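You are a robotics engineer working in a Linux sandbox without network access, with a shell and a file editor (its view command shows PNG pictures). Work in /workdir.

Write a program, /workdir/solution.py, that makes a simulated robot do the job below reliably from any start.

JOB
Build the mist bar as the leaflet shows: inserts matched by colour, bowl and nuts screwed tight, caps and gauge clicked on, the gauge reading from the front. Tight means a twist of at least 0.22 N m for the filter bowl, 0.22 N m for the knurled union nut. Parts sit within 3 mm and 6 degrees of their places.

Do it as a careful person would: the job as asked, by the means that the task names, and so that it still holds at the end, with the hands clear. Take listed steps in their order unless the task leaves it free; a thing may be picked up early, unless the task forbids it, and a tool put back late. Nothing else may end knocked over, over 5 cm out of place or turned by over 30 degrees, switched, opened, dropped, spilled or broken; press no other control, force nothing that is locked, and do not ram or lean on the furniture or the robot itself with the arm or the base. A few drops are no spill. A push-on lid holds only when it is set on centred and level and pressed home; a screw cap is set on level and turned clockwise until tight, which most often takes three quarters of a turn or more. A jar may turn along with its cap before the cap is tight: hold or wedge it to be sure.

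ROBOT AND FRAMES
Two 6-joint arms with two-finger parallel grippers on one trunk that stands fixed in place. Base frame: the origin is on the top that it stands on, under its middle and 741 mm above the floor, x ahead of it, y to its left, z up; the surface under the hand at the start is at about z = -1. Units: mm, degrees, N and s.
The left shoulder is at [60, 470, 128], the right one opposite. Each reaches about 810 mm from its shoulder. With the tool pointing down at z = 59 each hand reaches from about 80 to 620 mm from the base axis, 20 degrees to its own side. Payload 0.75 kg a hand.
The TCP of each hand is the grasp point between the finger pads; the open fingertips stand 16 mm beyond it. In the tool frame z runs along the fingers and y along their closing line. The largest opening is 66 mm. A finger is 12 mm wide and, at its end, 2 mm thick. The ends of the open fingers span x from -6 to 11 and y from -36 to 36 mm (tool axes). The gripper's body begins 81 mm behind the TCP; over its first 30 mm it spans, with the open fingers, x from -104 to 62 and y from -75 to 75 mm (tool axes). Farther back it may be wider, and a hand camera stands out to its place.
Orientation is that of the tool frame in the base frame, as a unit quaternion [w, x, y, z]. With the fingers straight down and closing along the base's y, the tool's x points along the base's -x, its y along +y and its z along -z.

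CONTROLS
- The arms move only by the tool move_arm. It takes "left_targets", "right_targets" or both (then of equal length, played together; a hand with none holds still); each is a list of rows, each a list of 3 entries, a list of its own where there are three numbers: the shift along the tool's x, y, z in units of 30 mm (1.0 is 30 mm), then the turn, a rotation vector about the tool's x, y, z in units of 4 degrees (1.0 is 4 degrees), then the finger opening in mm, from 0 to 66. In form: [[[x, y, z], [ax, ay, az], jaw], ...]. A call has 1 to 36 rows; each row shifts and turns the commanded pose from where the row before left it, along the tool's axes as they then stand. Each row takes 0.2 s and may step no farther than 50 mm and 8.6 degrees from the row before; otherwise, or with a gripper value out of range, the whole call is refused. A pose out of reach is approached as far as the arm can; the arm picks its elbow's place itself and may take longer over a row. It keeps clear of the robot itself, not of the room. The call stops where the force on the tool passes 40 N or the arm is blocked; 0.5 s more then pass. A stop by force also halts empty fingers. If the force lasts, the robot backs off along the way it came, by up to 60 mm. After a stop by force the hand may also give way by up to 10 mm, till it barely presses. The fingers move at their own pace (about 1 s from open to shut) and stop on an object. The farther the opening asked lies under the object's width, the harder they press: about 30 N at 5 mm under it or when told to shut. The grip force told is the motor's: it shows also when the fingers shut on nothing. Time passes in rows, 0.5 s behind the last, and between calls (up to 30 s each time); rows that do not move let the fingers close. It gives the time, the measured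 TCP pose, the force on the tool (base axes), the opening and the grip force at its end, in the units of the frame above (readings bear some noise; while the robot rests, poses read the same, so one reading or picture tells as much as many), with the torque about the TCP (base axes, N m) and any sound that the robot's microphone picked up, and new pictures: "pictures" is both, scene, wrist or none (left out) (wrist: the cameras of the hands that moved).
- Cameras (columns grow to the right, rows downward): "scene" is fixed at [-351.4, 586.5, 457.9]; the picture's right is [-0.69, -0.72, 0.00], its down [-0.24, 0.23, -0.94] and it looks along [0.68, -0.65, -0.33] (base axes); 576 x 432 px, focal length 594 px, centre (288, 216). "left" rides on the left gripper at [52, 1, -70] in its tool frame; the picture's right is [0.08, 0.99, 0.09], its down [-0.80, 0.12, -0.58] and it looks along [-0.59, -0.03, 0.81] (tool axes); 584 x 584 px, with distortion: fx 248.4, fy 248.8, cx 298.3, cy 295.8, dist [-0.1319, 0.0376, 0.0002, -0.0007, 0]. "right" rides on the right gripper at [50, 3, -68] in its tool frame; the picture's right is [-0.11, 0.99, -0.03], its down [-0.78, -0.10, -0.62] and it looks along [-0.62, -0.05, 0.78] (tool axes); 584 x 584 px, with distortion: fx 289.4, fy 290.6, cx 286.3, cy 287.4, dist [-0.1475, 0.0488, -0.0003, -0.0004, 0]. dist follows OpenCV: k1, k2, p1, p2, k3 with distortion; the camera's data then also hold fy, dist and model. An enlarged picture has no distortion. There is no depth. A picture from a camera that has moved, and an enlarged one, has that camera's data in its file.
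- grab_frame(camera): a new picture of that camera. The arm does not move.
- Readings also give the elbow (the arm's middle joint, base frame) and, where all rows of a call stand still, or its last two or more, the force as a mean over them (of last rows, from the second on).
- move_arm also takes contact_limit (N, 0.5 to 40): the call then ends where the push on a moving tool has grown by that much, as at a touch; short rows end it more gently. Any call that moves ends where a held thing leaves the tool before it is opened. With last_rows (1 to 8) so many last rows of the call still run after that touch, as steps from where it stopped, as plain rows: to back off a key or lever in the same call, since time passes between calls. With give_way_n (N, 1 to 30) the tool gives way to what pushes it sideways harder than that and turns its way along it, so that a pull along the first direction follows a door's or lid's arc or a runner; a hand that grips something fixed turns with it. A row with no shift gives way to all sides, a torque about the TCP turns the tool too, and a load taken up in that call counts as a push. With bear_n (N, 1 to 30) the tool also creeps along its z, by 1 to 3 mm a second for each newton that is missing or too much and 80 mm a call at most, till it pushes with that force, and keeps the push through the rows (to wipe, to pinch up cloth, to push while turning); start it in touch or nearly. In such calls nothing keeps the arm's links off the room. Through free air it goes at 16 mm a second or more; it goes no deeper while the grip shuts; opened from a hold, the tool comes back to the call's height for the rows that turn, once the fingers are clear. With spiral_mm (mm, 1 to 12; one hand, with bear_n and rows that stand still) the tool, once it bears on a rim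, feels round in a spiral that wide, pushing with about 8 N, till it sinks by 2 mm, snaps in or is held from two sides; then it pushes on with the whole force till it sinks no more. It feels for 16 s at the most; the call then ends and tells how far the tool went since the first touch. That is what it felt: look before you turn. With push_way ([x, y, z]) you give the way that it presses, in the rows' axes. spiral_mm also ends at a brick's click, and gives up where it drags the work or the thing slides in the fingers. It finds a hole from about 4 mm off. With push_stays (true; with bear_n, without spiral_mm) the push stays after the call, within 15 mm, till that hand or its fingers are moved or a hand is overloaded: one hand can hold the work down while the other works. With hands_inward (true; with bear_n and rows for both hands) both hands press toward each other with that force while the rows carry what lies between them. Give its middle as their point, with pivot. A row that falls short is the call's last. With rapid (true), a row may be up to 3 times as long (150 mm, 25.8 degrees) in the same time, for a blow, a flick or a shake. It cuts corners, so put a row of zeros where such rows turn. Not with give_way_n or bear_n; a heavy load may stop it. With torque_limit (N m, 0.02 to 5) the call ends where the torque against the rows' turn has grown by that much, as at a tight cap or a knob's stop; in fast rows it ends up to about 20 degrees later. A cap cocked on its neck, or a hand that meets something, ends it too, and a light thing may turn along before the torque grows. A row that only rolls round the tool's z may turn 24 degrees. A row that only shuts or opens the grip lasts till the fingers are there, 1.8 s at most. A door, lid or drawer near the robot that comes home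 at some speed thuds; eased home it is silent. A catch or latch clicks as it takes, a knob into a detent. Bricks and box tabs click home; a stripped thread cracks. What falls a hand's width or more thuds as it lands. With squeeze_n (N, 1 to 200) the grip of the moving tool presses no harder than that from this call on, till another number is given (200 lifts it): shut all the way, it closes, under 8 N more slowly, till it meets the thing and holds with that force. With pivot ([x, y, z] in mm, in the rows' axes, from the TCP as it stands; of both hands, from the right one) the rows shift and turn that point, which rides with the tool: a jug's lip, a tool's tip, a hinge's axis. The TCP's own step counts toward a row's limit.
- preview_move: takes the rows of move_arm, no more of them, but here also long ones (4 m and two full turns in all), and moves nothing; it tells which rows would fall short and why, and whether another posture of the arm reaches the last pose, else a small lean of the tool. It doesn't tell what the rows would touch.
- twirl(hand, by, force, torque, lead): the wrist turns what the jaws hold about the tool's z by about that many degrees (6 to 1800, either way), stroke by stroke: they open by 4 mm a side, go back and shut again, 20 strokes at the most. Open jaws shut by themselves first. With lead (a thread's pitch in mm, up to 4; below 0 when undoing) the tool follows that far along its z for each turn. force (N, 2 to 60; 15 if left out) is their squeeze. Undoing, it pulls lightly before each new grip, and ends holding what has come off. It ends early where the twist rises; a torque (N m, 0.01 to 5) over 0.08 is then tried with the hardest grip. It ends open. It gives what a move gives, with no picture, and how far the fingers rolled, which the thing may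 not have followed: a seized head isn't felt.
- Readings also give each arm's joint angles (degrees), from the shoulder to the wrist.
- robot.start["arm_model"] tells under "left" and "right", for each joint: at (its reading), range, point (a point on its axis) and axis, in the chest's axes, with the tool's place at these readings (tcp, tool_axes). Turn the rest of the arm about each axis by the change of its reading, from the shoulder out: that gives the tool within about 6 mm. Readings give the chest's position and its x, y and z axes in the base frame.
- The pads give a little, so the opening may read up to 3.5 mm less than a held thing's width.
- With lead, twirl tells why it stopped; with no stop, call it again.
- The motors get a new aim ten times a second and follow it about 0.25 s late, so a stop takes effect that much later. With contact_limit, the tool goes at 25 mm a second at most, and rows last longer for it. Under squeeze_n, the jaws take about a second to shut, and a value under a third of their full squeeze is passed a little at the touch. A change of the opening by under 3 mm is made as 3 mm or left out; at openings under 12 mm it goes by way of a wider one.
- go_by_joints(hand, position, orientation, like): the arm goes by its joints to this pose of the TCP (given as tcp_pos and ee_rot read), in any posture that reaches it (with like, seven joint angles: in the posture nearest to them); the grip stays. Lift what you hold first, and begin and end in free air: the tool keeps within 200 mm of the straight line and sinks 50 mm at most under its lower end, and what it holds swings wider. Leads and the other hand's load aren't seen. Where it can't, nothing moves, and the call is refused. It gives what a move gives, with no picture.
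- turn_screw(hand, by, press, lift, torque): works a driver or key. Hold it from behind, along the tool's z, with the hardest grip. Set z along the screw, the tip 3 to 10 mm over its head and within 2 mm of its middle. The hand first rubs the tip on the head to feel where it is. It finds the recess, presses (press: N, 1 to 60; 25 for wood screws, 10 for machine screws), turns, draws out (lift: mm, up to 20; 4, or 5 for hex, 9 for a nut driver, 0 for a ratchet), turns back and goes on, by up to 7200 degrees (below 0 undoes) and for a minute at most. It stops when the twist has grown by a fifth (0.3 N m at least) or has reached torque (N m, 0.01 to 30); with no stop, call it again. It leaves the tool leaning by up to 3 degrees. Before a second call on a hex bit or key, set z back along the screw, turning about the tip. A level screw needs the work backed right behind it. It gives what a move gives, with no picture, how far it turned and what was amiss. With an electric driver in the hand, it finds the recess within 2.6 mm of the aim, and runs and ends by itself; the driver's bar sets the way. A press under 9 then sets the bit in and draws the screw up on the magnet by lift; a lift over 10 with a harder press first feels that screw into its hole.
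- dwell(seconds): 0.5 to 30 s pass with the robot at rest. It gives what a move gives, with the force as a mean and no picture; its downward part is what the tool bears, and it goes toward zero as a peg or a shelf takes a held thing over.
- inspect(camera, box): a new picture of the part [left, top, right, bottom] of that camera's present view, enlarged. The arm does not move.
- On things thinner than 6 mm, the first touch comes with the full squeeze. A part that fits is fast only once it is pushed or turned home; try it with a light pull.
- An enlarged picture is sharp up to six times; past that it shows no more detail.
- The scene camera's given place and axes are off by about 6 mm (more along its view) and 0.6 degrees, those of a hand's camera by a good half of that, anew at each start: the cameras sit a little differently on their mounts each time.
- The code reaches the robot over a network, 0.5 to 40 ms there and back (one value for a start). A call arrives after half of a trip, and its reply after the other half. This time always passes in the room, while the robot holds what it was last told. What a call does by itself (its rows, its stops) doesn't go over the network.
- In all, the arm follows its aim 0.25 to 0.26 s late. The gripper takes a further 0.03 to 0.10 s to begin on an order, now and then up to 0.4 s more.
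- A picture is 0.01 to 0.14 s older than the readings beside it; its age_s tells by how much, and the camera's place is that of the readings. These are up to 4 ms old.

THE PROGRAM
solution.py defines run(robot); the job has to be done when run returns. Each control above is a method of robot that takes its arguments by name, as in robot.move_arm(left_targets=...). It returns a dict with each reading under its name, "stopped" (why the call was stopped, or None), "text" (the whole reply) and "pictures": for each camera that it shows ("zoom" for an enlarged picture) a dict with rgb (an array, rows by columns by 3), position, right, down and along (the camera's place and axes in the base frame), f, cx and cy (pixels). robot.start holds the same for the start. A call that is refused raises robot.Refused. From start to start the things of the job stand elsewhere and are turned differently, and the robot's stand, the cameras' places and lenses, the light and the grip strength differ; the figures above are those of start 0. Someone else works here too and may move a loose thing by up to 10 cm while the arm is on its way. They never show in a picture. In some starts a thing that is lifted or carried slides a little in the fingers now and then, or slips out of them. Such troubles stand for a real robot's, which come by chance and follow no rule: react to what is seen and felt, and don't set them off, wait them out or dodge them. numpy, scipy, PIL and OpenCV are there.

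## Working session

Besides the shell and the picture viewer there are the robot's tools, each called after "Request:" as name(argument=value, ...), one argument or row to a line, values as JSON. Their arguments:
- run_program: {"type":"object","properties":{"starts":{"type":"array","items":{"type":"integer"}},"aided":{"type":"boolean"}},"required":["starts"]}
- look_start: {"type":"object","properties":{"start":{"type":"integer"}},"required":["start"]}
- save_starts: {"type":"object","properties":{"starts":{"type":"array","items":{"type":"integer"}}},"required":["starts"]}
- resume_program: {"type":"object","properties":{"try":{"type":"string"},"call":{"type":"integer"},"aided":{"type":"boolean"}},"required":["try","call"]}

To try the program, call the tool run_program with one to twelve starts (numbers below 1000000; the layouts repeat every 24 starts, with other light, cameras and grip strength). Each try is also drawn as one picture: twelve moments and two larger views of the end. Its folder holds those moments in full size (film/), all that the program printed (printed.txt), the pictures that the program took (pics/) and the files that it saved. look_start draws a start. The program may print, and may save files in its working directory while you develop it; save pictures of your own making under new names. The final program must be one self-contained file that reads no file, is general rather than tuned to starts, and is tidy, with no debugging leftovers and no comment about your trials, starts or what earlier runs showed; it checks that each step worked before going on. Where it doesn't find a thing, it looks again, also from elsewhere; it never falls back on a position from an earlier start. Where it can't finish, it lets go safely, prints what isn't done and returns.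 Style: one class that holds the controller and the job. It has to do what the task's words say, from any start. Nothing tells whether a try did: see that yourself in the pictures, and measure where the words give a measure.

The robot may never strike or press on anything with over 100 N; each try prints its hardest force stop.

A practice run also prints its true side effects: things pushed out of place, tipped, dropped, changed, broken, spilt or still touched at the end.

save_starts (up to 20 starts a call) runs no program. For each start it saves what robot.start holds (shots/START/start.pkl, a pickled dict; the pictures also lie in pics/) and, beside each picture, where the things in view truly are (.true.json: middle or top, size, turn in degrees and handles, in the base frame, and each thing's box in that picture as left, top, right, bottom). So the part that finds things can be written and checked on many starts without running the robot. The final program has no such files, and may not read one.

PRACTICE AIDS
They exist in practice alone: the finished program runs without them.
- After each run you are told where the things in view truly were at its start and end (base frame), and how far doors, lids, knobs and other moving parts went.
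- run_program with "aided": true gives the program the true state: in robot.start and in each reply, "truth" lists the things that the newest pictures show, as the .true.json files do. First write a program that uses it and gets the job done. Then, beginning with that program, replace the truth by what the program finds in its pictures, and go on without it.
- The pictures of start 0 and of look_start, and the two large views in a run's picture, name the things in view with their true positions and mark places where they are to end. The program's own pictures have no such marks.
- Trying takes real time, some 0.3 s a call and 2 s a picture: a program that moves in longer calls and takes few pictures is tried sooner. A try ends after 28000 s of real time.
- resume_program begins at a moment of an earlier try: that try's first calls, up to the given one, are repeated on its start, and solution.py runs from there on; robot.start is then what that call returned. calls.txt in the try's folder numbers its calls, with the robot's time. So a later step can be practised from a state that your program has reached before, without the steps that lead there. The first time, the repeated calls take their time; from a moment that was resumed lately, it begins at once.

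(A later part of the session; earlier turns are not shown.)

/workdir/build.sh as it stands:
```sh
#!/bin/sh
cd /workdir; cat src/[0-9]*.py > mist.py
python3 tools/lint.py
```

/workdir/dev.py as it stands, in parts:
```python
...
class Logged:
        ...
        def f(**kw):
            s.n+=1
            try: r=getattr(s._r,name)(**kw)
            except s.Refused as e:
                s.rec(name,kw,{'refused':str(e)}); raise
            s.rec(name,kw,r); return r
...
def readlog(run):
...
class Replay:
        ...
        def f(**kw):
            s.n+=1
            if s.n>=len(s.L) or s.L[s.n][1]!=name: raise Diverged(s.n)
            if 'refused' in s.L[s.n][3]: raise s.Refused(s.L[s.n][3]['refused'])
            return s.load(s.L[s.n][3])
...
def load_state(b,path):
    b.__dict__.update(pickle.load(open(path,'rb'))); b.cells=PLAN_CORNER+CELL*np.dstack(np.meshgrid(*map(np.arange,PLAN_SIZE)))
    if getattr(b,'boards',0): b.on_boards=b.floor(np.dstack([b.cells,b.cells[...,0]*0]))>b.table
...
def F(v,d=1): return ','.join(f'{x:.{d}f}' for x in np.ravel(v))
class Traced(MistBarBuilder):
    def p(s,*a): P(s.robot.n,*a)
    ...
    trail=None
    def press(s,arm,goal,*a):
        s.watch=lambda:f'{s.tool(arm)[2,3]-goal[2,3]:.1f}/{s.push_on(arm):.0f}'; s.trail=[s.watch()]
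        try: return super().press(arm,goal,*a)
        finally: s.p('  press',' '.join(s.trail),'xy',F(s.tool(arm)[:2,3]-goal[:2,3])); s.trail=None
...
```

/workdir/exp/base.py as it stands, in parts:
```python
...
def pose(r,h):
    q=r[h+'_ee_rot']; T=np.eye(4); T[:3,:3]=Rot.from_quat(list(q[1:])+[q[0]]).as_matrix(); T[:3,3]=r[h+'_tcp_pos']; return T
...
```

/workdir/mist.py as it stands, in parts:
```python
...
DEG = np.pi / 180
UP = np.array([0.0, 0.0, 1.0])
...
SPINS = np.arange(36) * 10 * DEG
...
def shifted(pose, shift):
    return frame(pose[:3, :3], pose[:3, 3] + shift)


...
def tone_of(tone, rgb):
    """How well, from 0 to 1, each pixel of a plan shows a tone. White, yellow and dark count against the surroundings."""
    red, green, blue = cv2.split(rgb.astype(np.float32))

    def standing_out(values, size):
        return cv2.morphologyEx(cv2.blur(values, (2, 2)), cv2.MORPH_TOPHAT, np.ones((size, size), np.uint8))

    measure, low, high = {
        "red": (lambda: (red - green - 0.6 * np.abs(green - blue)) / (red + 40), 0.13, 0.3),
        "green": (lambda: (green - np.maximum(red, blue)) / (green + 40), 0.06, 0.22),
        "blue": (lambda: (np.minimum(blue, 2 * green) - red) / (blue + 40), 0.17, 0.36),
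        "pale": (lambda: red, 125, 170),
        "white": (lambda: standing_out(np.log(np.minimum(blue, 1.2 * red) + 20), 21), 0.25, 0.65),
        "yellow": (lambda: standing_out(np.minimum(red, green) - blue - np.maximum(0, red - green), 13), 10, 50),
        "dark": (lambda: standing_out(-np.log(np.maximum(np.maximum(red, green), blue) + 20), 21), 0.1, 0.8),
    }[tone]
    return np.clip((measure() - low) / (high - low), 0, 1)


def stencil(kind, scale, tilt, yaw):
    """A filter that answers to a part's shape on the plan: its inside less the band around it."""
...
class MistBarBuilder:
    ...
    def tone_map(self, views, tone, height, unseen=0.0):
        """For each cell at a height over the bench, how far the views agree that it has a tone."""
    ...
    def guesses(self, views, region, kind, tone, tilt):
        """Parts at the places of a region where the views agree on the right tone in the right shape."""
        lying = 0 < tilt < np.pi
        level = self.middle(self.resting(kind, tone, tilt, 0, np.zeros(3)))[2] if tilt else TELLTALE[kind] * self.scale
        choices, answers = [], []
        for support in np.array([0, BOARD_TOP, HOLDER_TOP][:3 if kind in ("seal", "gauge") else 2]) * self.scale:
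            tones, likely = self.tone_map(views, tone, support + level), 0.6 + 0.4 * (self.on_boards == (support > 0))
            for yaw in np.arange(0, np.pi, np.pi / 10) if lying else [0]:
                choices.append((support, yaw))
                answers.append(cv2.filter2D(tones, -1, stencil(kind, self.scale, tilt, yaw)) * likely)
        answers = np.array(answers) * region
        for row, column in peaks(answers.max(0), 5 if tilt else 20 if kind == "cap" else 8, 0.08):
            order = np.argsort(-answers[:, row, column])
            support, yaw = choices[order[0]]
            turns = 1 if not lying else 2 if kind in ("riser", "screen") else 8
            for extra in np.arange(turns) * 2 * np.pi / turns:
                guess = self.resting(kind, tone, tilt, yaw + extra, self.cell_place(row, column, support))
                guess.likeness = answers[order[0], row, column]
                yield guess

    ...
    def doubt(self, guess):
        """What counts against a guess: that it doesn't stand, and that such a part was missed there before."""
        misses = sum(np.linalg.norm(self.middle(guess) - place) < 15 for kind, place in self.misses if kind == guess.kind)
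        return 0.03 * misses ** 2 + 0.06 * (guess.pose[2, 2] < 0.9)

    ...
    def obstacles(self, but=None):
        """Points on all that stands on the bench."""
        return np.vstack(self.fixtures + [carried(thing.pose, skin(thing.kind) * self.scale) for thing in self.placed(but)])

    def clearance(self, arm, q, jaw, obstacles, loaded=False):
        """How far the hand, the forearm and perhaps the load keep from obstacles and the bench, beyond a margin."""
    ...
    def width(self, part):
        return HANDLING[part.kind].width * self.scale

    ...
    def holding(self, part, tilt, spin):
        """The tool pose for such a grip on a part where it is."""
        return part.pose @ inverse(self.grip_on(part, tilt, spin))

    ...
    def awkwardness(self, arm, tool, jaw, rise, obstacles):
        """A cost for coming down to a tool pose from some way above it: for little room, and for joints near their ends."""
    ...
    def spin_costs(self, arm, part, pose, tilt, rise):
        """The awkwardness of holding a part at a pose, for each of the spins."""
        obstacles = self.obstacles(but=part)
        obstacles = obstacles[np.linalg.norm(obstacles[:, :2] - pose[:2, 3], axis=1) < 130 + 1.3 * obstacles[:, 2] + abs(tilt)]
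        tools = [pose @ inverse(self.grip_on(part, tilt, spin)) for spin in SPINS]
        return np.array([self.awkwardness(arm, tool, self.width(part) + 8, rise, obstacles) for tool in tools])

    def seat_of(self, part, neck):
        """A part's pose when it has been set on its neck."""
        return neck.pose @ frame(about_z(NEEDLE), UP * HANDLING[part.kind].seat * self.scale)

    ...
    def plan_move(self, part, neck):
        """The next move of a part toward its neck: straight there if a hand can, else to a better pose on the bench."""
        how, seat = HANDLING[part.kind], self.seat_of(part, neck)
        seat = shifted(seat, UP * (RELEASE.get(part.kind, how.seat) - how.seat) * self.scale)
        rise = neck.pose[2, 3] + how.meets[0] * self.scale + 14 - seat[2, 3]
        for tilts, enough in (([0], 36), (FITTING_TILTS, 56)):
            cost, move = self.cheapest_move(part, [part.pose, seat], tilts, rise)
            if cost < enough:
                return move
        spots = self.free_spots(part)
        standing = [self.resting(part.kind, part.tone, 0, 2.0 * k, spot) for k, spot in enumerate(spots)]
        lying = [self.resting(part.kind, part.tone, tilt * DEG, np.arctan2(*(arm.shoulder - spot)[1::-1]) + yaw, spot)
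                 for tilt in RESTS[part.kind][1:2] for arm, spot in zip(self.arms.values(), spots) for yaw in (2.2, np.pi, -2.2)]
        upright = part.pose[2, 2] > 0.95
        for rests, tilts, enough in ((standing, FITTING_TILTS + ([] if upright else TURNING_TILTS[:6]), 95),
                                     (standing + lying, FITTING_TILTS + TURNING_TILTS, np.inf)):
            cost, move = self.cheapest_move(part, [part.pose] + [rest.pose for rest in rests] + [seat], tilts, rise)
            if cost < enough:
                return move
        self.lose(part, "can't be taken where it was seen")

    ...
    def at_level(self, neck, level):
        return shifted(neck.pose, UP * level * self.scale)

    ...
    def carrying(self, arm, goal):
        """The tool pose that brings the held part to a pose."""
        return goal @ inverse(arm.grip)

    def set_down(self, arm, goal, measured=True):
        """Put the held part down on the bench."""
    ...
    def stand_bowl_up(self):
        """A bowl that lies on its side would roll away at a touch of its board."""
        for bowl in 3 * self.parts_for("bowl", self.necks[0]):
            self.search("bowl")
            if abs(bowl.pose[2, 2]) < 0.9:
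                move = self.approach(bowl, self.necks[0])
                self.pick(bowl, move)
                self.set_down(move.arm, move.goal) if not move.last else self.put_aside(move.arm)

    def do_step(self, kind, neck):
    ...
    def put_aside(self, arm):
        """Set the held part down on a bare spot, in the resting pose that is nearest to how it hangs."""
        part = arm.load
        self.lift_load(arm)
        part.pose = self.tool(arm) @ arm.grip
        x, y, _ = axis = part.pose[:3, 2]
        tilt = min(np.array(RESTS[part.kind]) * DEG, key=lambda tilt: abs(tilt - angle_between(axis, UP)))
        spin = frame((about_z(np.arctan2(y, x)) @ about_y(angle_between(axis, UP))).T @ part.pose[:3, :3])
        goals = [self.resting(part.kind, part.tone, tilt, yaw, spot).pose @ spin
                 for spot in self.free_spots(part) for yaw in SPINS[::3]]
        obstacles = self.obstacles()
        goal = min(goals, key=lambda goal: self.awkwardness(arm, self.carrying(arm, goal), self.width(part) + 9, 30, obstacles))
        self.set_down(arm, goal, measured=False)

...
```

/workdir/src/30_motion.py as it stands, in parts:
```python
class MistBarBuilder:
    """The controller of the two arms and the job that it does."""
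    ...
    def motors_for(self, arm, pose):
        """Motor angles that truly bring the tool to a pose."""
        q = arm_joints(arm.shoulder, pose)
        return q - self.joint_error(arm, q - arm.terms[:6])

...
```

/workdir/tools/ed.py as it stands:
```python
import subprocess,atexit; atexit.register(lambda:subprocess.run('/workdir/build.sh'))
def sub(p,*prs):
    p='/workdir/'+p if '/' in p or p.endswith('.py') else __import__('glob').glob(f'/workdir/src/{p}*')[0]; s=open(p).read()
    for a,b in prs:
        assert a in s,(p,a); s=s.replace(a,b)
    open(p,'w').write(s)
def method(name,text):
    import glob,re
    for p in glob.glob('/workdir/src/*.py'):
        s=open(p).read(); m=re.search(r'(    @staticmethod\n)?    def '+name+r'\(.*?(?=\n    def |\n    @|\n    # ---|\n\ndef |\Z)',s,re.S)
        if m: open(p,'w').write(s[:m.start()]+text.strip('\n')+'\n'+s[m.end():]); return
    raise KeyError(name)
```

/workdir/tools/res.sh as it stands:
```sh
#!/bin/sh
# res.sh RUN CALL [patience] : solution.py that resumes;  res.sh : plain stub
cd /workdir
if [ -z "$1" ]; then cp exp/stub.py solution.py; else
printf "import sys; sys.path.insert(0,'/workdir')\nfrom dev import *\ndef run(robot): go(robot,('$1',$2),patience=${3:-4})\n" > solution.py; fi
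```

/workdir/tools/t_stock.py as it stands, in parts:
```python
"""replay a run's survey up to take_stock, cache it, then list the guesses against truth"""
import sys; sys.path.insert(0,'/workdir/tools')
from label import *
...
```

View /workdir/viz/m.png

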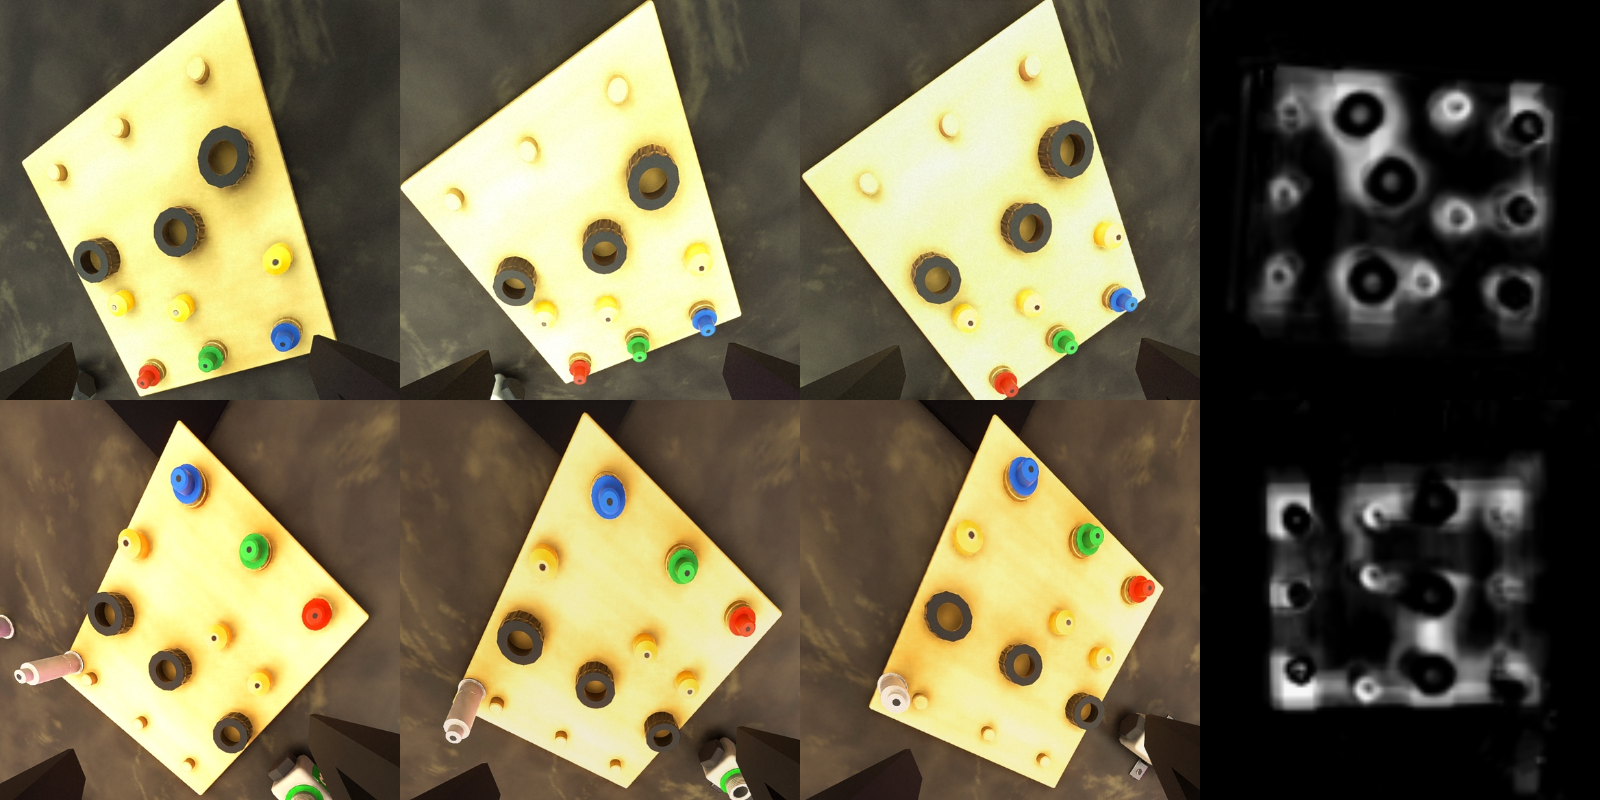

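```bash
cd /workdir && cat > /tmp/e.py <<'E'
import sys; sys.path.insert(0,'/workdir/tools')
from ed import *
sub('20',('''21), 0.1, 0.8),
''','''21), 0.1, 0.8),
        "dot": (lambda: cv2.dilate(standing_out(-np.minimum(red, green), 5), np.ones((3, 3))), 12, 60),
'''),("White, yellow and dark count against the surroundings.","The later tones count against the surroundings."))
sub('60',('''            for yaw in np.arange(0, np.pi, np.pi / 10) if lying else [0]:
''','''            nozzle = self.tone_map(views, "dot", support + 21 * self.scale) if (kind, tilt) == ("cap", 0) else 0
            for yaw in np.arange(0, np.pi, np.pi / 10) if lying else [0]:
'''),("cv2.filter2D(tones, -1, stencil(kind, self.scale, tilt, yaw)) * likely)","cv2.filter2D(tones, -1, stencil(kind, self.scale, tilt, yaw)) * likely * nozzle)"),
('nozzle = self.tone_map(views, "dot", support + 21 * self.scale) if (kind, tilt) == ("cap", 0) else 0','nozzle = 0.4 + 2 * self.tone_map(views, "dot", support + 21 * self.scale) if (kind, tilt) == ("cap", 0) else 1'))
E
python3 /tmp/e.py; ls -d runs/03[4-9]* runs/04*; (V=1 python3 tools/t_stock.py 043_start25 043_start27 043_start28 & V=1 python3 tools/t_stock.py 043_start26 043_start29 043_start38; wait) 2>&1 | sed -E 's/>[-0-9,]+//g' | cut -c1-300
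```

```text
long 1191
long 1245
long 1751
runs/034_start1
runs/034_start12
runs/034_start13
runs/034_start14
runs/034_start3
runs/034_start8
runs/035_start8
runs/036_start8
runs/037_start8
runs/038_start25
runs/038_start27
runs/038_start32
runs/038_start38
runs/039_start25
runs/039_start27
runs/039_start32
runs/039_start38
runs/040_start32
runs/041_start32
runs/042_start32
runs/043_start25
runs/043_start26
runs/043_start27
runs/043_start28
runs/043_start29
runs/043_start38
runs/044_start28
043_start25 13s looks 3 sea.44/.43 cap.35/.49 cap.40/.60
    false: 
043_start26 13s looks 1 sea.43/.67 cap.35/.69 cap.31/1.00
    false: 
    ['.40/1.21 215,-368,12', '.31/1.00 218,-282,12', '.01/.74 118,292,12', '.35/.69 220,-235,12', '.12/.42 152,-295,12', '.09/.34 95,230,12', '.13/.31 210,228,12', '.19/.31 150,-348,3'] ['221,-235,12', '219,-280,12', '215,-364,12'] -7.168315661449566
043_start29 9s looks 0 bow.45/.78
    false: 
    ['.39/1.02 380,375,15', '.40/.60 355,245,15', '.09/.58 460,-405,15', '.35/.49 382,292,15', '.10/.48 498,-405,15', '.07/.40 515,-335,5', '.10/.25 248,260,15', '.07/.25 425,-318,15'] ['359,239,16', '385,288,16', '384,371,16'] -6.1644697462214975
043_start27 13s looks 2 cap.28/.68 cap.31/.70 cap.33/.92
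    false: 
    ['.36/1.41 258,-375,14', '.28/1.35 265,-300,14', '.36/1.11 260,-245,14', '.02/.61 318,355,14', '.14/.44 318,392,14', '.01/.42 292,370,14', '.10/.37 410,380,14', '.06/.33 202,-265,14'] ['255,-244,13', '259,-299,13', '252,-373,13'] -8.196003829882022
043_start38 10s looks 0 scr.41/.70
    false: cap0:.31/.58@264,284,21
    ['.42/1.80 198,-265,20', '.45/1.75 160,-315,20', '.42/1.55 222,-205,20', '.02/.74 248,392,20', '.31/.58 265,285,20', '.02/.54 222,405,20', '.14/.45 165,-162,20', '.05/.38 305,-245,20'] ['218,-203,20', '191,-262,20', '155,-311,20'] -1.7289471818264035
    ['.33/.92 395,-392,12', '.31/.70 378,-338,12', '.28/.68 350,-275,12', '.02/.59 220,285,12', '.17/.47 502,-328,2', '.13/.45 302,232,12', '.16/.41 475,-272,2', '.13/.41 448,-220,2'] ['345,-277,12', '372,-341,12', '387,-397,12'] -8.805760103489272
043_start28 9s looks 0 
    false: 
    ['.35/1.67 258,-300,19', '.38/1.67 268,-370,19', '.35/1.26 258,-228,19', '.02/.72 308,340,19', '.13/.36 388,-355,19', '.29/.28 405,308,19', '.11/.28 190,-392,19', '.08/.27 352,-288,19'] ['261,-229,19', '261,-302,19', '272,-371,19'] -2.5386005504754547
```

```bash
cd /workdir && cat > /tmp/e.py <<'E'
import sys; sys.path.insert(0,'/workdir/tools')
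from ed import *
sub('60',("guess.likeness = answers[order[0], row, column]","guess.likeness = min(0.8, answers[order[0], row, column])"))
sub('90',("                self.set_down(move.arm, move.goal) if not move.last else self.put_aside(move.arm)\n","                self.set_down(move.arm, move.goal)\n"),("if abs(bowl.pose[2, 2]) < 0.9:","if abs(bowl.pose[2, 2]) < 0.5:"))
E
python3 /tmp/e.py; cat solution.py; cat tools/sum.py
```

```text
long 1191
long 1245
long 1751
import sys; sys.path.insert(0,'/workdir')
from dev import *
def run(robot): go(robot,patience=4)
import sys,re,glob
import numpy as np
for run in [r for a in sys.argv[1:] for r in sorted(glob.glob(f'/workdir/runs/{a}' if '_' in a else f'/workdir/runs/{a}_*'))]:
    L=open(run+'/out.txt').read().splitlines(); o=[]; prev=None; steps=[]
    for l in L:
        w=l.split(); n,k=w[0],w[1]
        if k=='STEP': steps.append([w[2][:3]+w[3],int(n),0]); continue
        cur=steps[-1][0] if steps else ''
        if k=='press': steps[-1][2]+=1
        elif k in('locate','grip','neck','fitted','confirm'):
            if k=='locate' and prev==(n,k): continue
            d=np.array(w[5].split(','),float); r=np.array(w[7].split(','),float)
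            if k=='confirm':
                if float(w[3])>.3: o.append(f'{n} conf {w[2]} {w[3]}')
            elif float(w[3])<.3 or abs(d).max()>2.5 or abs(r).max()>3: o.append(f'{n} {k} {w[2][:3]} {w[3]} d{w[5]} r{w[7]}'+(' '+w[10] if w[10:] else '')+' NO'*(w[-1]=='NO'))
        elif k=='unsettled':
            if np.abs(np.array(w[3].split(','),float)/(1,1,2)).max()>1.3: o.append(f'{n} uns {w[2]} {w[3]}')
        elif k=='tighten': o.append(f'{n} T {cur} '+' '.join(w[2:][-4:-3]))
        elif k=='!':
            if 'torque grew' not in l: o.append(f'{n} '+('snap' if l.endswith('None snap') else ' '.join(w[2:])[:90]))
        elif k=='SETBACK': o.append(f'\n   {n} SETBACK {cur} '+l.split('(',1)[1][:90])
        elif k=='stock':
            if not l.endswith(' []') or not steps: o.append(l[:120].replace("missing [] ",""))
        elif k=='survey': o.append('scale '+w[3])
        elif k in('END','TRACE','recovered'): o.append(l)
        prev=(n,k)
    print('==',run.split('/')[-1],' '.join(f'{s}@{n}'+(f'x{p}' if p>dict(sea=2,bow=3,nut=3).get(s[:3],1) else '') for s,n,p in steps)); print('  ','; '.join(o))
```

Request:
run_program(
  starts=[53,50],
)

```text
start 53: the program ran to its end; ended at 226 s after 108 calls; force stops 0; side effects: the hand isn't clear of mb seal; picture: runs/045_start53/film.png
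truly, at the start (base frame, mm): filter seal middle [295.0, 360.0, 17.0], turned -42.0 degrees; filter screen middle [149.0, 5.0, 23.0], turned 124.0 degrees; flow insert middle [207.0, -371.0, 17.0], turned 96.0 degrees; riser tube middle [170.0, 117.0, 28.0], turned 51.0 degrees; flow insert middle [220.0, -264.0, 17.0], turned -30.0 degrees; riser tube middle [339.0, -40.0, 28.0], turned -179.0 degrees; flow insert middle [199.0, -308.0, 17.0], turned 25.0 degrees; riser tube middle [86.0, -224.0, 28.0], turned -96.0 degrees; filter bowl middle [336.0, 428.0, 27.0], turned -2.0 degrees; pressure gauge middle [412.0, 381.0, 22.0], turned 65.0 degrees; knurled union nut middle [301.0, -231.0, 13.0], turned -57.0 degrees; mist cap middle [255.0, -244.0, 13.0], turned 98.0 degrees; knurled union nut middle [325.0, -305.0, 13.0], turned 121.0 degrees; mist cap middle [259.0, -299.0, 13.0], turned 93.0 degrees; knurled union nut middle [312.0, -359.0, 13.0], turned -57.0 degrees; mist cap middle [252.0, -373.0, 13.0], turned -127.0 degrees
truly, at the end (base frame, mm): filter seal middle [256.0, 180.0, 68.0], turned -76.0 degrees; filter screen middle [149.0, 5.0, 23.0], turned 124.0 degrees; flow insert middle [207.0, -371.0, 17.0], turned 96.0 degrees; riser tube middle [170.0, 117.0, 28.0], turned 51.0 degrees; flow insert middle [220.0, -264.0, 17.0], turned -30.0 degrees; riser tube middle [339.0, -40.0, 28.0], turned -179.0 degrees; flow insert middle [199.0, -308.0, 17.0], turned 25.0 degrees; riser tube middle [86.0, -224.0, 28.0], turned -96.0 degrees; filter bowl middle [530.0, 370.0, 23.0], turned 84.0 degrees; pressure gauge middle [412.0, 382.0, 22.0], turned 65.0 degrees; knurled union nut middle [301.0, -231.0, 13.0], turned -57.0 degrees; mist cap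 middle [255.0, -244.0, 13.0], turned 98.0 degrees; knurled union nut middle [325.0, -305.0, 13.0], turned 121.0 degrees; mist cap middle [259.0, -299.0, 13.0], turned 93.0 degrees; knurled union nut middle [312.0, -359.0, 13.0], turned -57.0 degrees; mist cap middle [252.0, -373.0, 13.0], turned -127.0 degrees

start 50: the program ran to its end; ended at 471 s after 212 calls; force stops 0; side effects: none; picture: runs/045_start50/film.png
truly, at the start (base frame, mm): filter seal middle [111.0, 304.0, 15.0], turned 55.0 degrees; filter screen middle [155.0, 65.0, 21.0], turned -98.0 degrees; flow insert middle [165.0, -351.0, 15.0], turned -159.0 degrees; riser tube middle [326.0, -366.0, 35.0], turned 80.0 degrees; flow insert middle [161.0, -238.0, 15.0], turned -90.0 degrees; riser tube middle [353.0, -437.0, 26.0], turned -68.0 degrees; flow insert middle [163.0, -295.0, 15.0], turned 166.0 degrees; riser tube middle [105.0, -130.0, 26.0], turned -48.0 degrees; pressure gauge middle [184.0, 223.0, 28.0], turned 138.0 degrees; knurled union nut middle [266.0, -224.0, 12.0], turned -18.0 degrees; mist cap middle [221.0, -235.0, 12.0], turned 73.0 degrees; knurled union nut middle [263.0, -294.0, 12.0], turned 101.0 degrees; mist cap middle [219.0, -280.0, 12.0], turned 5.0 degrees; knurled union nut middle [265.0, -354.0, 12.0], turned 49.0 degrees; mist cap middle [215.0, -364.0, 12.0], turned -83.0 degrees; outlet parts board middle [243.0, -292.0, 3.0], turned -88.0 degrees
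truly, at the end (base frame, mm): filter seal middle [111.0, 304.0, 15.0], turned 55.0 degrees; filter screen middle [155.0, 65.0, 21.0], turned -98.0 degrees; flow insert middle [165.0, -351.0, 15.0], turned -159.0 degrees; riser tube middle [326.0, -366.0, 35.0], turned 80.0 degrees; flow insert middle [161.0, -238.0, 15.0], turned -90.0 degrees; riser tube middle [353.0, -437.0, 26.0], turned -68.0 degrees; flow insert middle [163.0, -295.0, 15.0], turned 166.0 degrees; riser tube middle [105.0, -130.0, 26.0], turned -48.0 degrees; filter bowl middle [307.0, 254.0, 21.0], turned 20.0 degrees; pressure gauge middle [184.0, 223.0, 28.0], turned 138.0 degrees; knurled union nut middle [266.0, -224.0, 12.0], turned -18.0 degrees; mist cap middle [221.0, -235.0, 12.0], turned 73.0 degrees; knurled union nut middle [263.0, -294.0, 12.0], turned 101.0 degrees; mist cap middle [219.0, -280.0, 12.0], turned 5.0 degrees; knurled union nut middle [265.0, -354.0, 12.0], turned 49.0 degrees; mist cap middle [215.0, -364.0, 12.0], turned -83.0 degrees
Setback: the seal can't be taken where it was seen
Setback: the seal can't be taken where it was seen
Setback: the seal can't be taken where it was seen
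Setback: the seal can't be taken where it was seen
```

```bash
cd /workdir && cut -c1-200 runs/045_start53/out.txt | tail -12;  tail -2 runs/045_start53/out.txt | head -1; echo; cut -c1-160 runs/045_start50/out.txt | head -40
```

```text
81   plan left 0  1s
83   locate seal 0.70 d 0.1,-0.5,-0.5 r 0.0,0.0 at 301.9,359.8,12.5 
88   shut -0.7 16.5
90   grip seal 0.70 d -0.7,-0.1,-0.3 r -0.1,-0.1 at 302.5,359.9,56.3 #0 [0.70,0.70,0.70]
92   neck filter 0.42 d 0.3,-0.5,0.2 r 0.0,0.0 at 261.1,179.4,-7.5 
93   grip seal 0.63 d 0.0,0.1,-0.1 r -0.0,0.0 at 280.8,156.8,96.0 #0 [0.63,0.63,0.63]
96   grip seal 0.67 d -0.0,0.0,-0.0 r -0.0,0.1 at 261.5,179.4,71.0 #0 [0.67,0.67,0.67]
99   press 7.2/4 3.9/5 0.2/6 0.1/0 xy 1.1,0.5
103   fitted seal 0.69 d 0.0,-0.2,-0.8 r 2.0,0.4 at 261.8,179.7,64.9 #0 [0.69,0.69]
108 SETBACK TypeError("Traced.press() got an unexpected keyword argument 'beyond'")
0 TRACE 36, in do_step |     try: return super().do_step(kind,neck) |                 ~~~~~~~~~~~~~~~^^^^^^^^^^^ |   File "/workdir/mist.py", line 1734, in do_step |     self.send_home(move.arm, part,
108 END 16 175s clock 225.9
0 TRACE 36, in do_step |     try: return super().do_step(kind,neck) |                 ~~~~~~~~~~~~~~~^^^^^^^^^^^ |   File "/workdir/mist.py", line 1734, in do_step |     self.send_home(move.arm, part, neck) |     ~~~~~~~~~~~~~~^^^^^^^^^^^^^^^^^^^^^^ |   File "/workdir/mist.py", line 1627, in send_home |     self.press_home(arm, part, self.seat_of(part, neck), force) |     ~~~~~~~~~~~~~~~^^^^^^^^^^^^^^^^^^^^^^^^^^^^^^^^^^^^^^^^^^^^ |   File "/workdir/mist.py", line 1606, in press_home |     part.pose[2, 3] = seat[2, 3] + max(0.0, self.press(arm, tool, force, beyond=5)) |                                             ~~~~~~~~~~^^^^^^^^^^^^^^^^^^^^^^^^^^^^ | TypeError: Traced.press()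 got an unexpected keyword argument 'beyond' | 

64   confirm seal 0.68 d -0.2,-0.0,0.3 r 0.0,0.0 at 113.3,304.1,10.7 #1 [0.68,0.68,0.67 0.68]
67   confirm cap 0.65 d -0.4,0.1,1.3 r 0.0,0.0 at 216.8,-282.2,1.6 #0 [0.65,0.65,0.64 0.64]
69   confirm cap 0.64 d 0.2,-0.2,0.5 r 0.0,0.0 at 219.3,-237.4,2.3 #0 [0.64,0.06,0.11 0.64]
69 stock 16 missing [] ['bowl 198,343,24 t90']
69 survey scale 0.950 table -5.9 necks 267.2,90.4,-5.0 254.3,-149.0,-5.0 ['blue', 'red', 'green'] 125s
69 STEP seal 0 125s
69   plan left 60 308,252,-6 11s
72   locate bowl 0.55 d 0.1,-0.0,1.3 r 0.0,0.8 at 185.4,368.9,22.9 
72   locate bowl 0.23 d 2.3,-0.1,2.0 r -0.1,4.9 at 209.3,319.9,20.5 
76   shut -1.1 30.8
78   grip bowl 0.59 d 0.5,-0.1,-0.5 r -0.0,0.0 at 185.0,369.8,67.4 #0 [0.59,0.59,0.59]
80   grip bowl 0.51 d -0.1,0.0,0.0 r -0.0,0.1 at 306.9,252.6,28.8 #0 [0.51,0.51,0.51]
86   press 5.8/3 2.5/3 0.6/3 0.0/5 -0.3/9 -0.3/1 xy 0.2,0.1
88 SETBACK RuntimeError("the seal can't be taken where it was seen")
89 recovered []
89 STEP seal 0 188s
97   confirm seal 0.68 d -0.1,-0.3,0.8 r 0.0,0.0 at 113.3,304.3,10.7 #1 [0.68,0.68,0.68 0.68]
97 stock 1 missing [] ['seal 113,304,15 t0']
97 SETBACK RuntimeError("the seal can't be taken where it was seen")
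98 recovered []
98 STEP seal 0 221s
106   confirm seal 0.68 d -0.2,0.1,0.4 r 0.0,0.0 at 113.5,304.1,10.8 #0 [0.68]
106 stock 1 missing [] ['seal 113,304,15 t0']
106 SETBACK RuntimeError("the seal can't be taken where it was seen")
107 recovered []
107 STEP seal 0 252s
115   confirm seal 0.68 d -0.1,0.2,1.1 r 0.0,0.0 at 113.4,304.1,10.6 #1 [0.68,0.68,0.68 0.68]
115 stock 1 missing [] ['seal 113,304,14 t0']
115 SETBACK RuntimeError("the seal can't be taken where it was seen")
116 recovered []
116 STEP seal 0 287s
122 stock 1 missing ['seal'] []
128 stock 1 missing ['seal'] []
136 stock 1 missing ['seal'] []
142 stock 1 missing ['seal'] []
148 stock 1 missing ['seal'] []
155 stock 1 missing ['seal'] []
161 stock 1 missing ['seal'] []
167 stock 1 missing ['seal'] []
173 stock 1 missing ['seal'] []
```

```bash
cd /workdir && cat > /tmp/e.py <<'E'
import sys; sys.path.insert(0,'/workdir/tools')
from ed import *
sub('60',("return 0.03 * misses ** 2 + 0.06","return min(0.2, 0.03 * misses ** 2) + 0.06"))
sub('dev.py',("def press(s,arm,goal,*a):","def press(s,arm,goal,*a,**k):"),("super().press(arm,goal,*a)","super().press(arm,goal,*a,**k)"))
E
python3 /tmp/e.py; grep -m1 "plan" runs/043_start26/out.txt; python3 - <<'E'
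import sys; sys.path.insert(0,'/workdir')
from dev import *
L=readlog('runs/045_start50'); print(L[0][3]['arm_model']['left']['range'])
b=MistBarBuilder.__new__(MistBarBuilder); load_state(b,'runs/045_start50/s69.pkl'); p=b.parts[0]; a=b.arms['left']; O=b.obstacles(but=p); print(F(a.terms[:6]/DEG))
for tilt in (0,10,-10,20,-20):
  o=[]
  for sp in SPINS[::3]:
    T=b.holding(p,tilt,sp); q=b.motors_for(a,T); o.append(f'{sp/DEG:.0f}:{F(q[2:5]/DEG,0)}/{b.clearance(a,q,13,O):.1f}')
  print(tilt,' '.join(o))
E
```

```text
long 1191
long 1245
long 1751
68   plan left 0  1s
[[-175.0, 175.0], [-104.0, 70.0], [0.0, 0.0], [2.0, 178.0], [-175.0, 175.0], [-105.0, 126.0], [-175.0, 175.0]]
-0.9,-0.1,-0.3,1.2,-0.6,0.6
0 0:156,-1,50/10.2 30:156,-1,50/10.2 60:156,-1,50/10.2 90:154,-1,49/-5.4 120:152,-1,49/4.7 150:151,-1,48/10.2 180:149,-1,48/10.2 210:149,-1,48/10.2 240:150,-1,48/10.2 270:151,-1,48/10.2 300:153,-1,49/10.2 330:155,-1,49/10.2
10 0:158,12,49/9.2 30:155,10,53/9.2 60:151,6,56/9.2 90:148,1,57/9.2 120:146,-4,57/9.2 150:146,-9,55/9.2 180:147,-13,52/9.2 210:150,-15,48/9.2 240:153,-14,44/9.2 270:157,-9,41/9.2 300:159,1,41/9.2 330:159,9,44/9.2
-10 0:153,-12,54/9.5 30:157,-14,50/9.5 60:160,-13,46/6.2 90:161,-5,41/-20.2 120:159,5,41/-9.1 150:155,11,43/9.5 180:151,13,47/9.5 210:147,11,51/9.5 240:145,7,54/9.5 270:145,3,56/9.5 300:146,-2,57/9.5 330:149,-7,56/9.5
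20 0:159,25,52/8.4 30:152,18,58/8.4 60:146,10,62/8.4 90:142,2,65/8.4 120:140,-6,65/8.4 150:141,-14,62/8.4 180:145,-21,58/8.4 210:150,-27,51/8.4 240:157,-30,43/8.4 270:163,-23,35/1.1 300:166,5,33/-14.2 330:164,24,43/-5.8
-20 0:150,-19,59/8.9 30:158,-26,53/8.9 60:164,-28,45/-4.4 90:167,-13,35/-26.9 120:165,18,34/-16.2 150:159,28,42/8.9 180:152,25,50/8.9 210:145,20,56/8.9 240:141,13,61/8.9 270:139,5,64/8.9 300:140,-3,64/8.9 330:144,-11,63/8.9
```

```bash
cd /workdir && python3 - <<'E'
import sys; sys.path.insert(0,'/workdir')
from dev import *
b=MistBarBuilder.__new__(MistBarBuilder); load_state(b,'runs/045_start50/s69.pkl'); p=b.parts[0]; a=b.arms['left']; O=b.obstacles(but=p)
print(b.spin_costs(a,p,p.pose,0,30).round(0)); s=shifted(b.seat_of(p,b.necks[0]),UP*17); print(b.spin_costs(a,p,s,0,16).round(0))
for r in ('045_start50/s69','043_start26/end'):
  load_state(b,f'runs/{r}.pkl'); print([ (F(f.min(0),0),F(f.max(0),0)) for f in b.fixtures[:1]],[F(x.pose[:3,3],0) for x in b.boards])
E
```

```text
[ 1.  2.  2.  2.  2.  2.  2.  3. inf inf inf inf  4.  1.  1.  1.  0.  0.  0.  0.  0.  0.  0.  0.  0.  0.  0.  0.  0.  0.  1.  1.  1.  1.  1.  1.]
[27. 25. 24. 24. 24. 24. 24. 24. 24. 24. 24. 24. 24. 24. 23. 23. 23. 23. 23. 23. 23. 24. 24. 24. 24. 24. 24. 24. 24. 24. 24. 24. 25. 28. inf inf]
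[('443,-387,-6', '720,120,289')] ['241,-296,-6', '149,264,-6']
[('443,-387,-7', '720,121,288')] ['240,-296,-7', '151,264,-7']
```

```bash
cd /workdir && cat > /tmp/e.py <<'E'
import sys; sys.path.insert(0,'/workdir/tools')
from ed import *
sub('70',("""        seat = shifted(seat, UP * (RELEASE.get(part.kind, how.seat) - how.seat) * self.scale)
""","""        if part.kind in RELEASE:
            seat = self.at_level(neck, RELEASE[part.kind] + 3)
"""),("""        obstacles = obstacles[np.linalg.norm(obstacles[:, :2] - pose[:2, 3], axis=1) < 130 + 1.3 * obstacles[:, 2] + abs(tilt)]
""","""        away = np.linalg.norm(obstacles[:, :2] - pose[:2, 3], axis=1)
        obstacles = obstacles[away < 130 + 1.3 * obstacles[:, 2] + abs(tilt)]
"""),("""                 for tilt in RESTS[part.kind][1:2] for arm, spot in zip(self.arms.values(), spots) for yaw in (2.2, np.pi, -2.2)]
""","""                 for tilt in RESTS[part.kind][1:2] for arm, spot in zip(self.arms.values(), spots)
                 for yaw in (2.2, np.pi, -2.2)]
"""))
sub('90',("""        obstacles = self.obstacles()
        goal = min(goals, key=lambda goal: self.awkwardness(arm, self.carrying(arm, goal), self.width(part) + 9, 30, obstacles))
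""","""        obstacles, jaw = self.obstacles(), self.width(part) + 9
        goal = min(goals, key=lambda goal: self.awkwardness(arm, self.carrying(arm, goal), jaw, 30, obstacles))
"""))
sub('tools/sum.py',("' '.join(w[2:][-4:-3])","' '.join(w[2:][-8:-4])"))
E
python3 /tmp/e.py; cat tools/t_plan.py | head -30; tools/res.sh 045_start50 69
```

```text
import sys; sys.path.insert(0,'/workdir/tools')
from label import *
def world(n):
    r=Replay(f'/workdir/runs/0{10 if n in(0,11,12) else 30}_start{n}'); b=MistBarBuilder(r); load_state(b,f'/workdir/state/v{n}.pkl')
    z=b.landmarks[:,2]; b.table=np.median(z[np.abs(z+4)<10]); V=b.survey_views
    for a in b.arms.values(): a.load=None
    b.lay_out(V); b.find_bar(V); b.find_furniture(V); sc,L=pickle.load(open(f'/workdir/state/lab{n}.pkl','rb'))
    for p in b.parts:
        l=next(l for l in L if l.kind==p.kind); L=[x for x in L if x is not l]; p.pose=l.pose
    b.survey_views=[]; save_state(b,f'/workdir/state/w{n}.pkl')
def sim(b,n):
    o=[]; t0=time.time(); cm=b.cheapest_move; last=[0]
    def spy(*a): r=cm(*a); last[0]=r[0]; return r
    b.cheapest_move=spy
    for kind,neck in b.steps_left():
        p=b.choose_part(kind,neck); s=kind[:3]+':'
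        for _ in range(5):
            try: m=b.plan_move(p,neck)
            except RuntimeError: s+='FAIL'; p.pose=b.seat_of(p,neck); break
            tilt=wrapped(np.arctan2(m.grip[0,2],m.grip[2,2])-np.pi)/DEG
            s+=m.arm.name[0].upper()+(f'{tilt:.0f}' if abs(tilt)>1 else '')+(f'({last[0]:.0f})' if last[0]>34 else '')+('' if m.last else ('>' if m.goal[2,2]>.9 else '~')); p.pose=m.goal
            if m.last: break
        if HANDLING[kind].tight:
            p.pose=shifted(neck.pose,UP*HANDLING[kind].seat*b.scale)
            try: a,t,sp=b.plan_strokes(p,m.arm); s+=f'[{a.name[0]}{t or ""} {(sp[0]-sp[1])/DEG:.0f}]'
            except RuntimeError: s+='[FAIL]'
        p.neck=neck; neck.parts.append(p); o.append(s)
    print(n,f'{time.time()-t0:.0f}s',' '.join(o),flush=True)
if __name__=='__main__':
  for n in map(int,sys.argv[1:]):
```

```bash
cd /workdir && (python3 tools/t_plan.py 0 1 3 11 12 & python3 tools/t_plan.py 13 14 18 19 22; wait) 2>&1 | cut -c1-260; tools/res.sh
```

```text
0 10s sea:L scr:L bow:L-38(62)>L[l 240] ins:R ins:R ins:R ris:R ris:R ris:R nut:R[r 220] nut:R[r 100] nut:R[r 100] cap:R cap:R cap:R gau:L-20(45)
1 31s sea:R scr:R38(61)>R bow:R60(61)>R[r 240] ins:L10 ins:L ins:L ris:L10 ris:L-38(62)>L ris:L nut:L20(35)[r10 100] nut:L[l 240] nut:L[l 240] cap:L-20(37) cap:L cap:L gau:R20(40)
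13 57s sea:L scr:R90(104)~R60(64)>L bow:L60(67)>L[l 240] ins:R ins:R ins:R ris:R ris:R ris:R-90(101)~R60(63)>R nut:R[r 220] nut:R[r 100] nut:R[r 240] cap:R cap:R cap:R gau:L
14 4s sea:L scr:L bow:L-20(40)[l 240] ins:R ins:R ins:R ris:L ris:R ris:R nut:R[r 220] nut:R[r 240] nut:R[r 240] cap:R cap:R cap:R gau:L
3 21s sea:L scr:L bow:L60(61)>L[l 240] ins:R ins:R ins:R ris:R ris:R60(85)>R ris:R nut:R[r 220] nut:R[r 90] nut:R[r 140] cap:R cap:R cap:R gau:L-20(40)
11 4s sea:R scr:R bow:R[r 240] ins:L10 ins:L ins:L10 ris:L ris:L ris:L nut:L[l 200] nut:L[l 90] nut:L[l 160] cap:L cap:L cap:L gau:R
18 11s sea:L scr:L bow:L[l 240] ins:R ins:R ins:R ris:R ris:R-48(66)>R ris:R nut:R[r 220] nut:R[r 240] nut:R[r 240] cap:R cap:R cap:R gau:L
12 11s sea:R scr:R bow:R60(73)>R[r 240] ins:L ins:L ins:L ris:L ris:R ris:L nut:L[l 220] nut:L[l 90] nut:L[l 100] cap:L cap:L cap:L gau:R
19 20s sea:L scr:L bow:L60(64)>L[l 240] ins:R ins:R ins:R ris:L ris:L60(63)>L ris:R nut:R[r 220] nut:R[r 240] nut:R[r 230] cap:R cap:R(51) cap:R gau:L
22 5s sea:R scr:R bow:R[r 240] ins:L ins:L ins:L ris:L ris:L ris:L nut:L[l 100] nut:L[l 80] nut:L[l 80] cap:L cap:L cap:L gau:R
```

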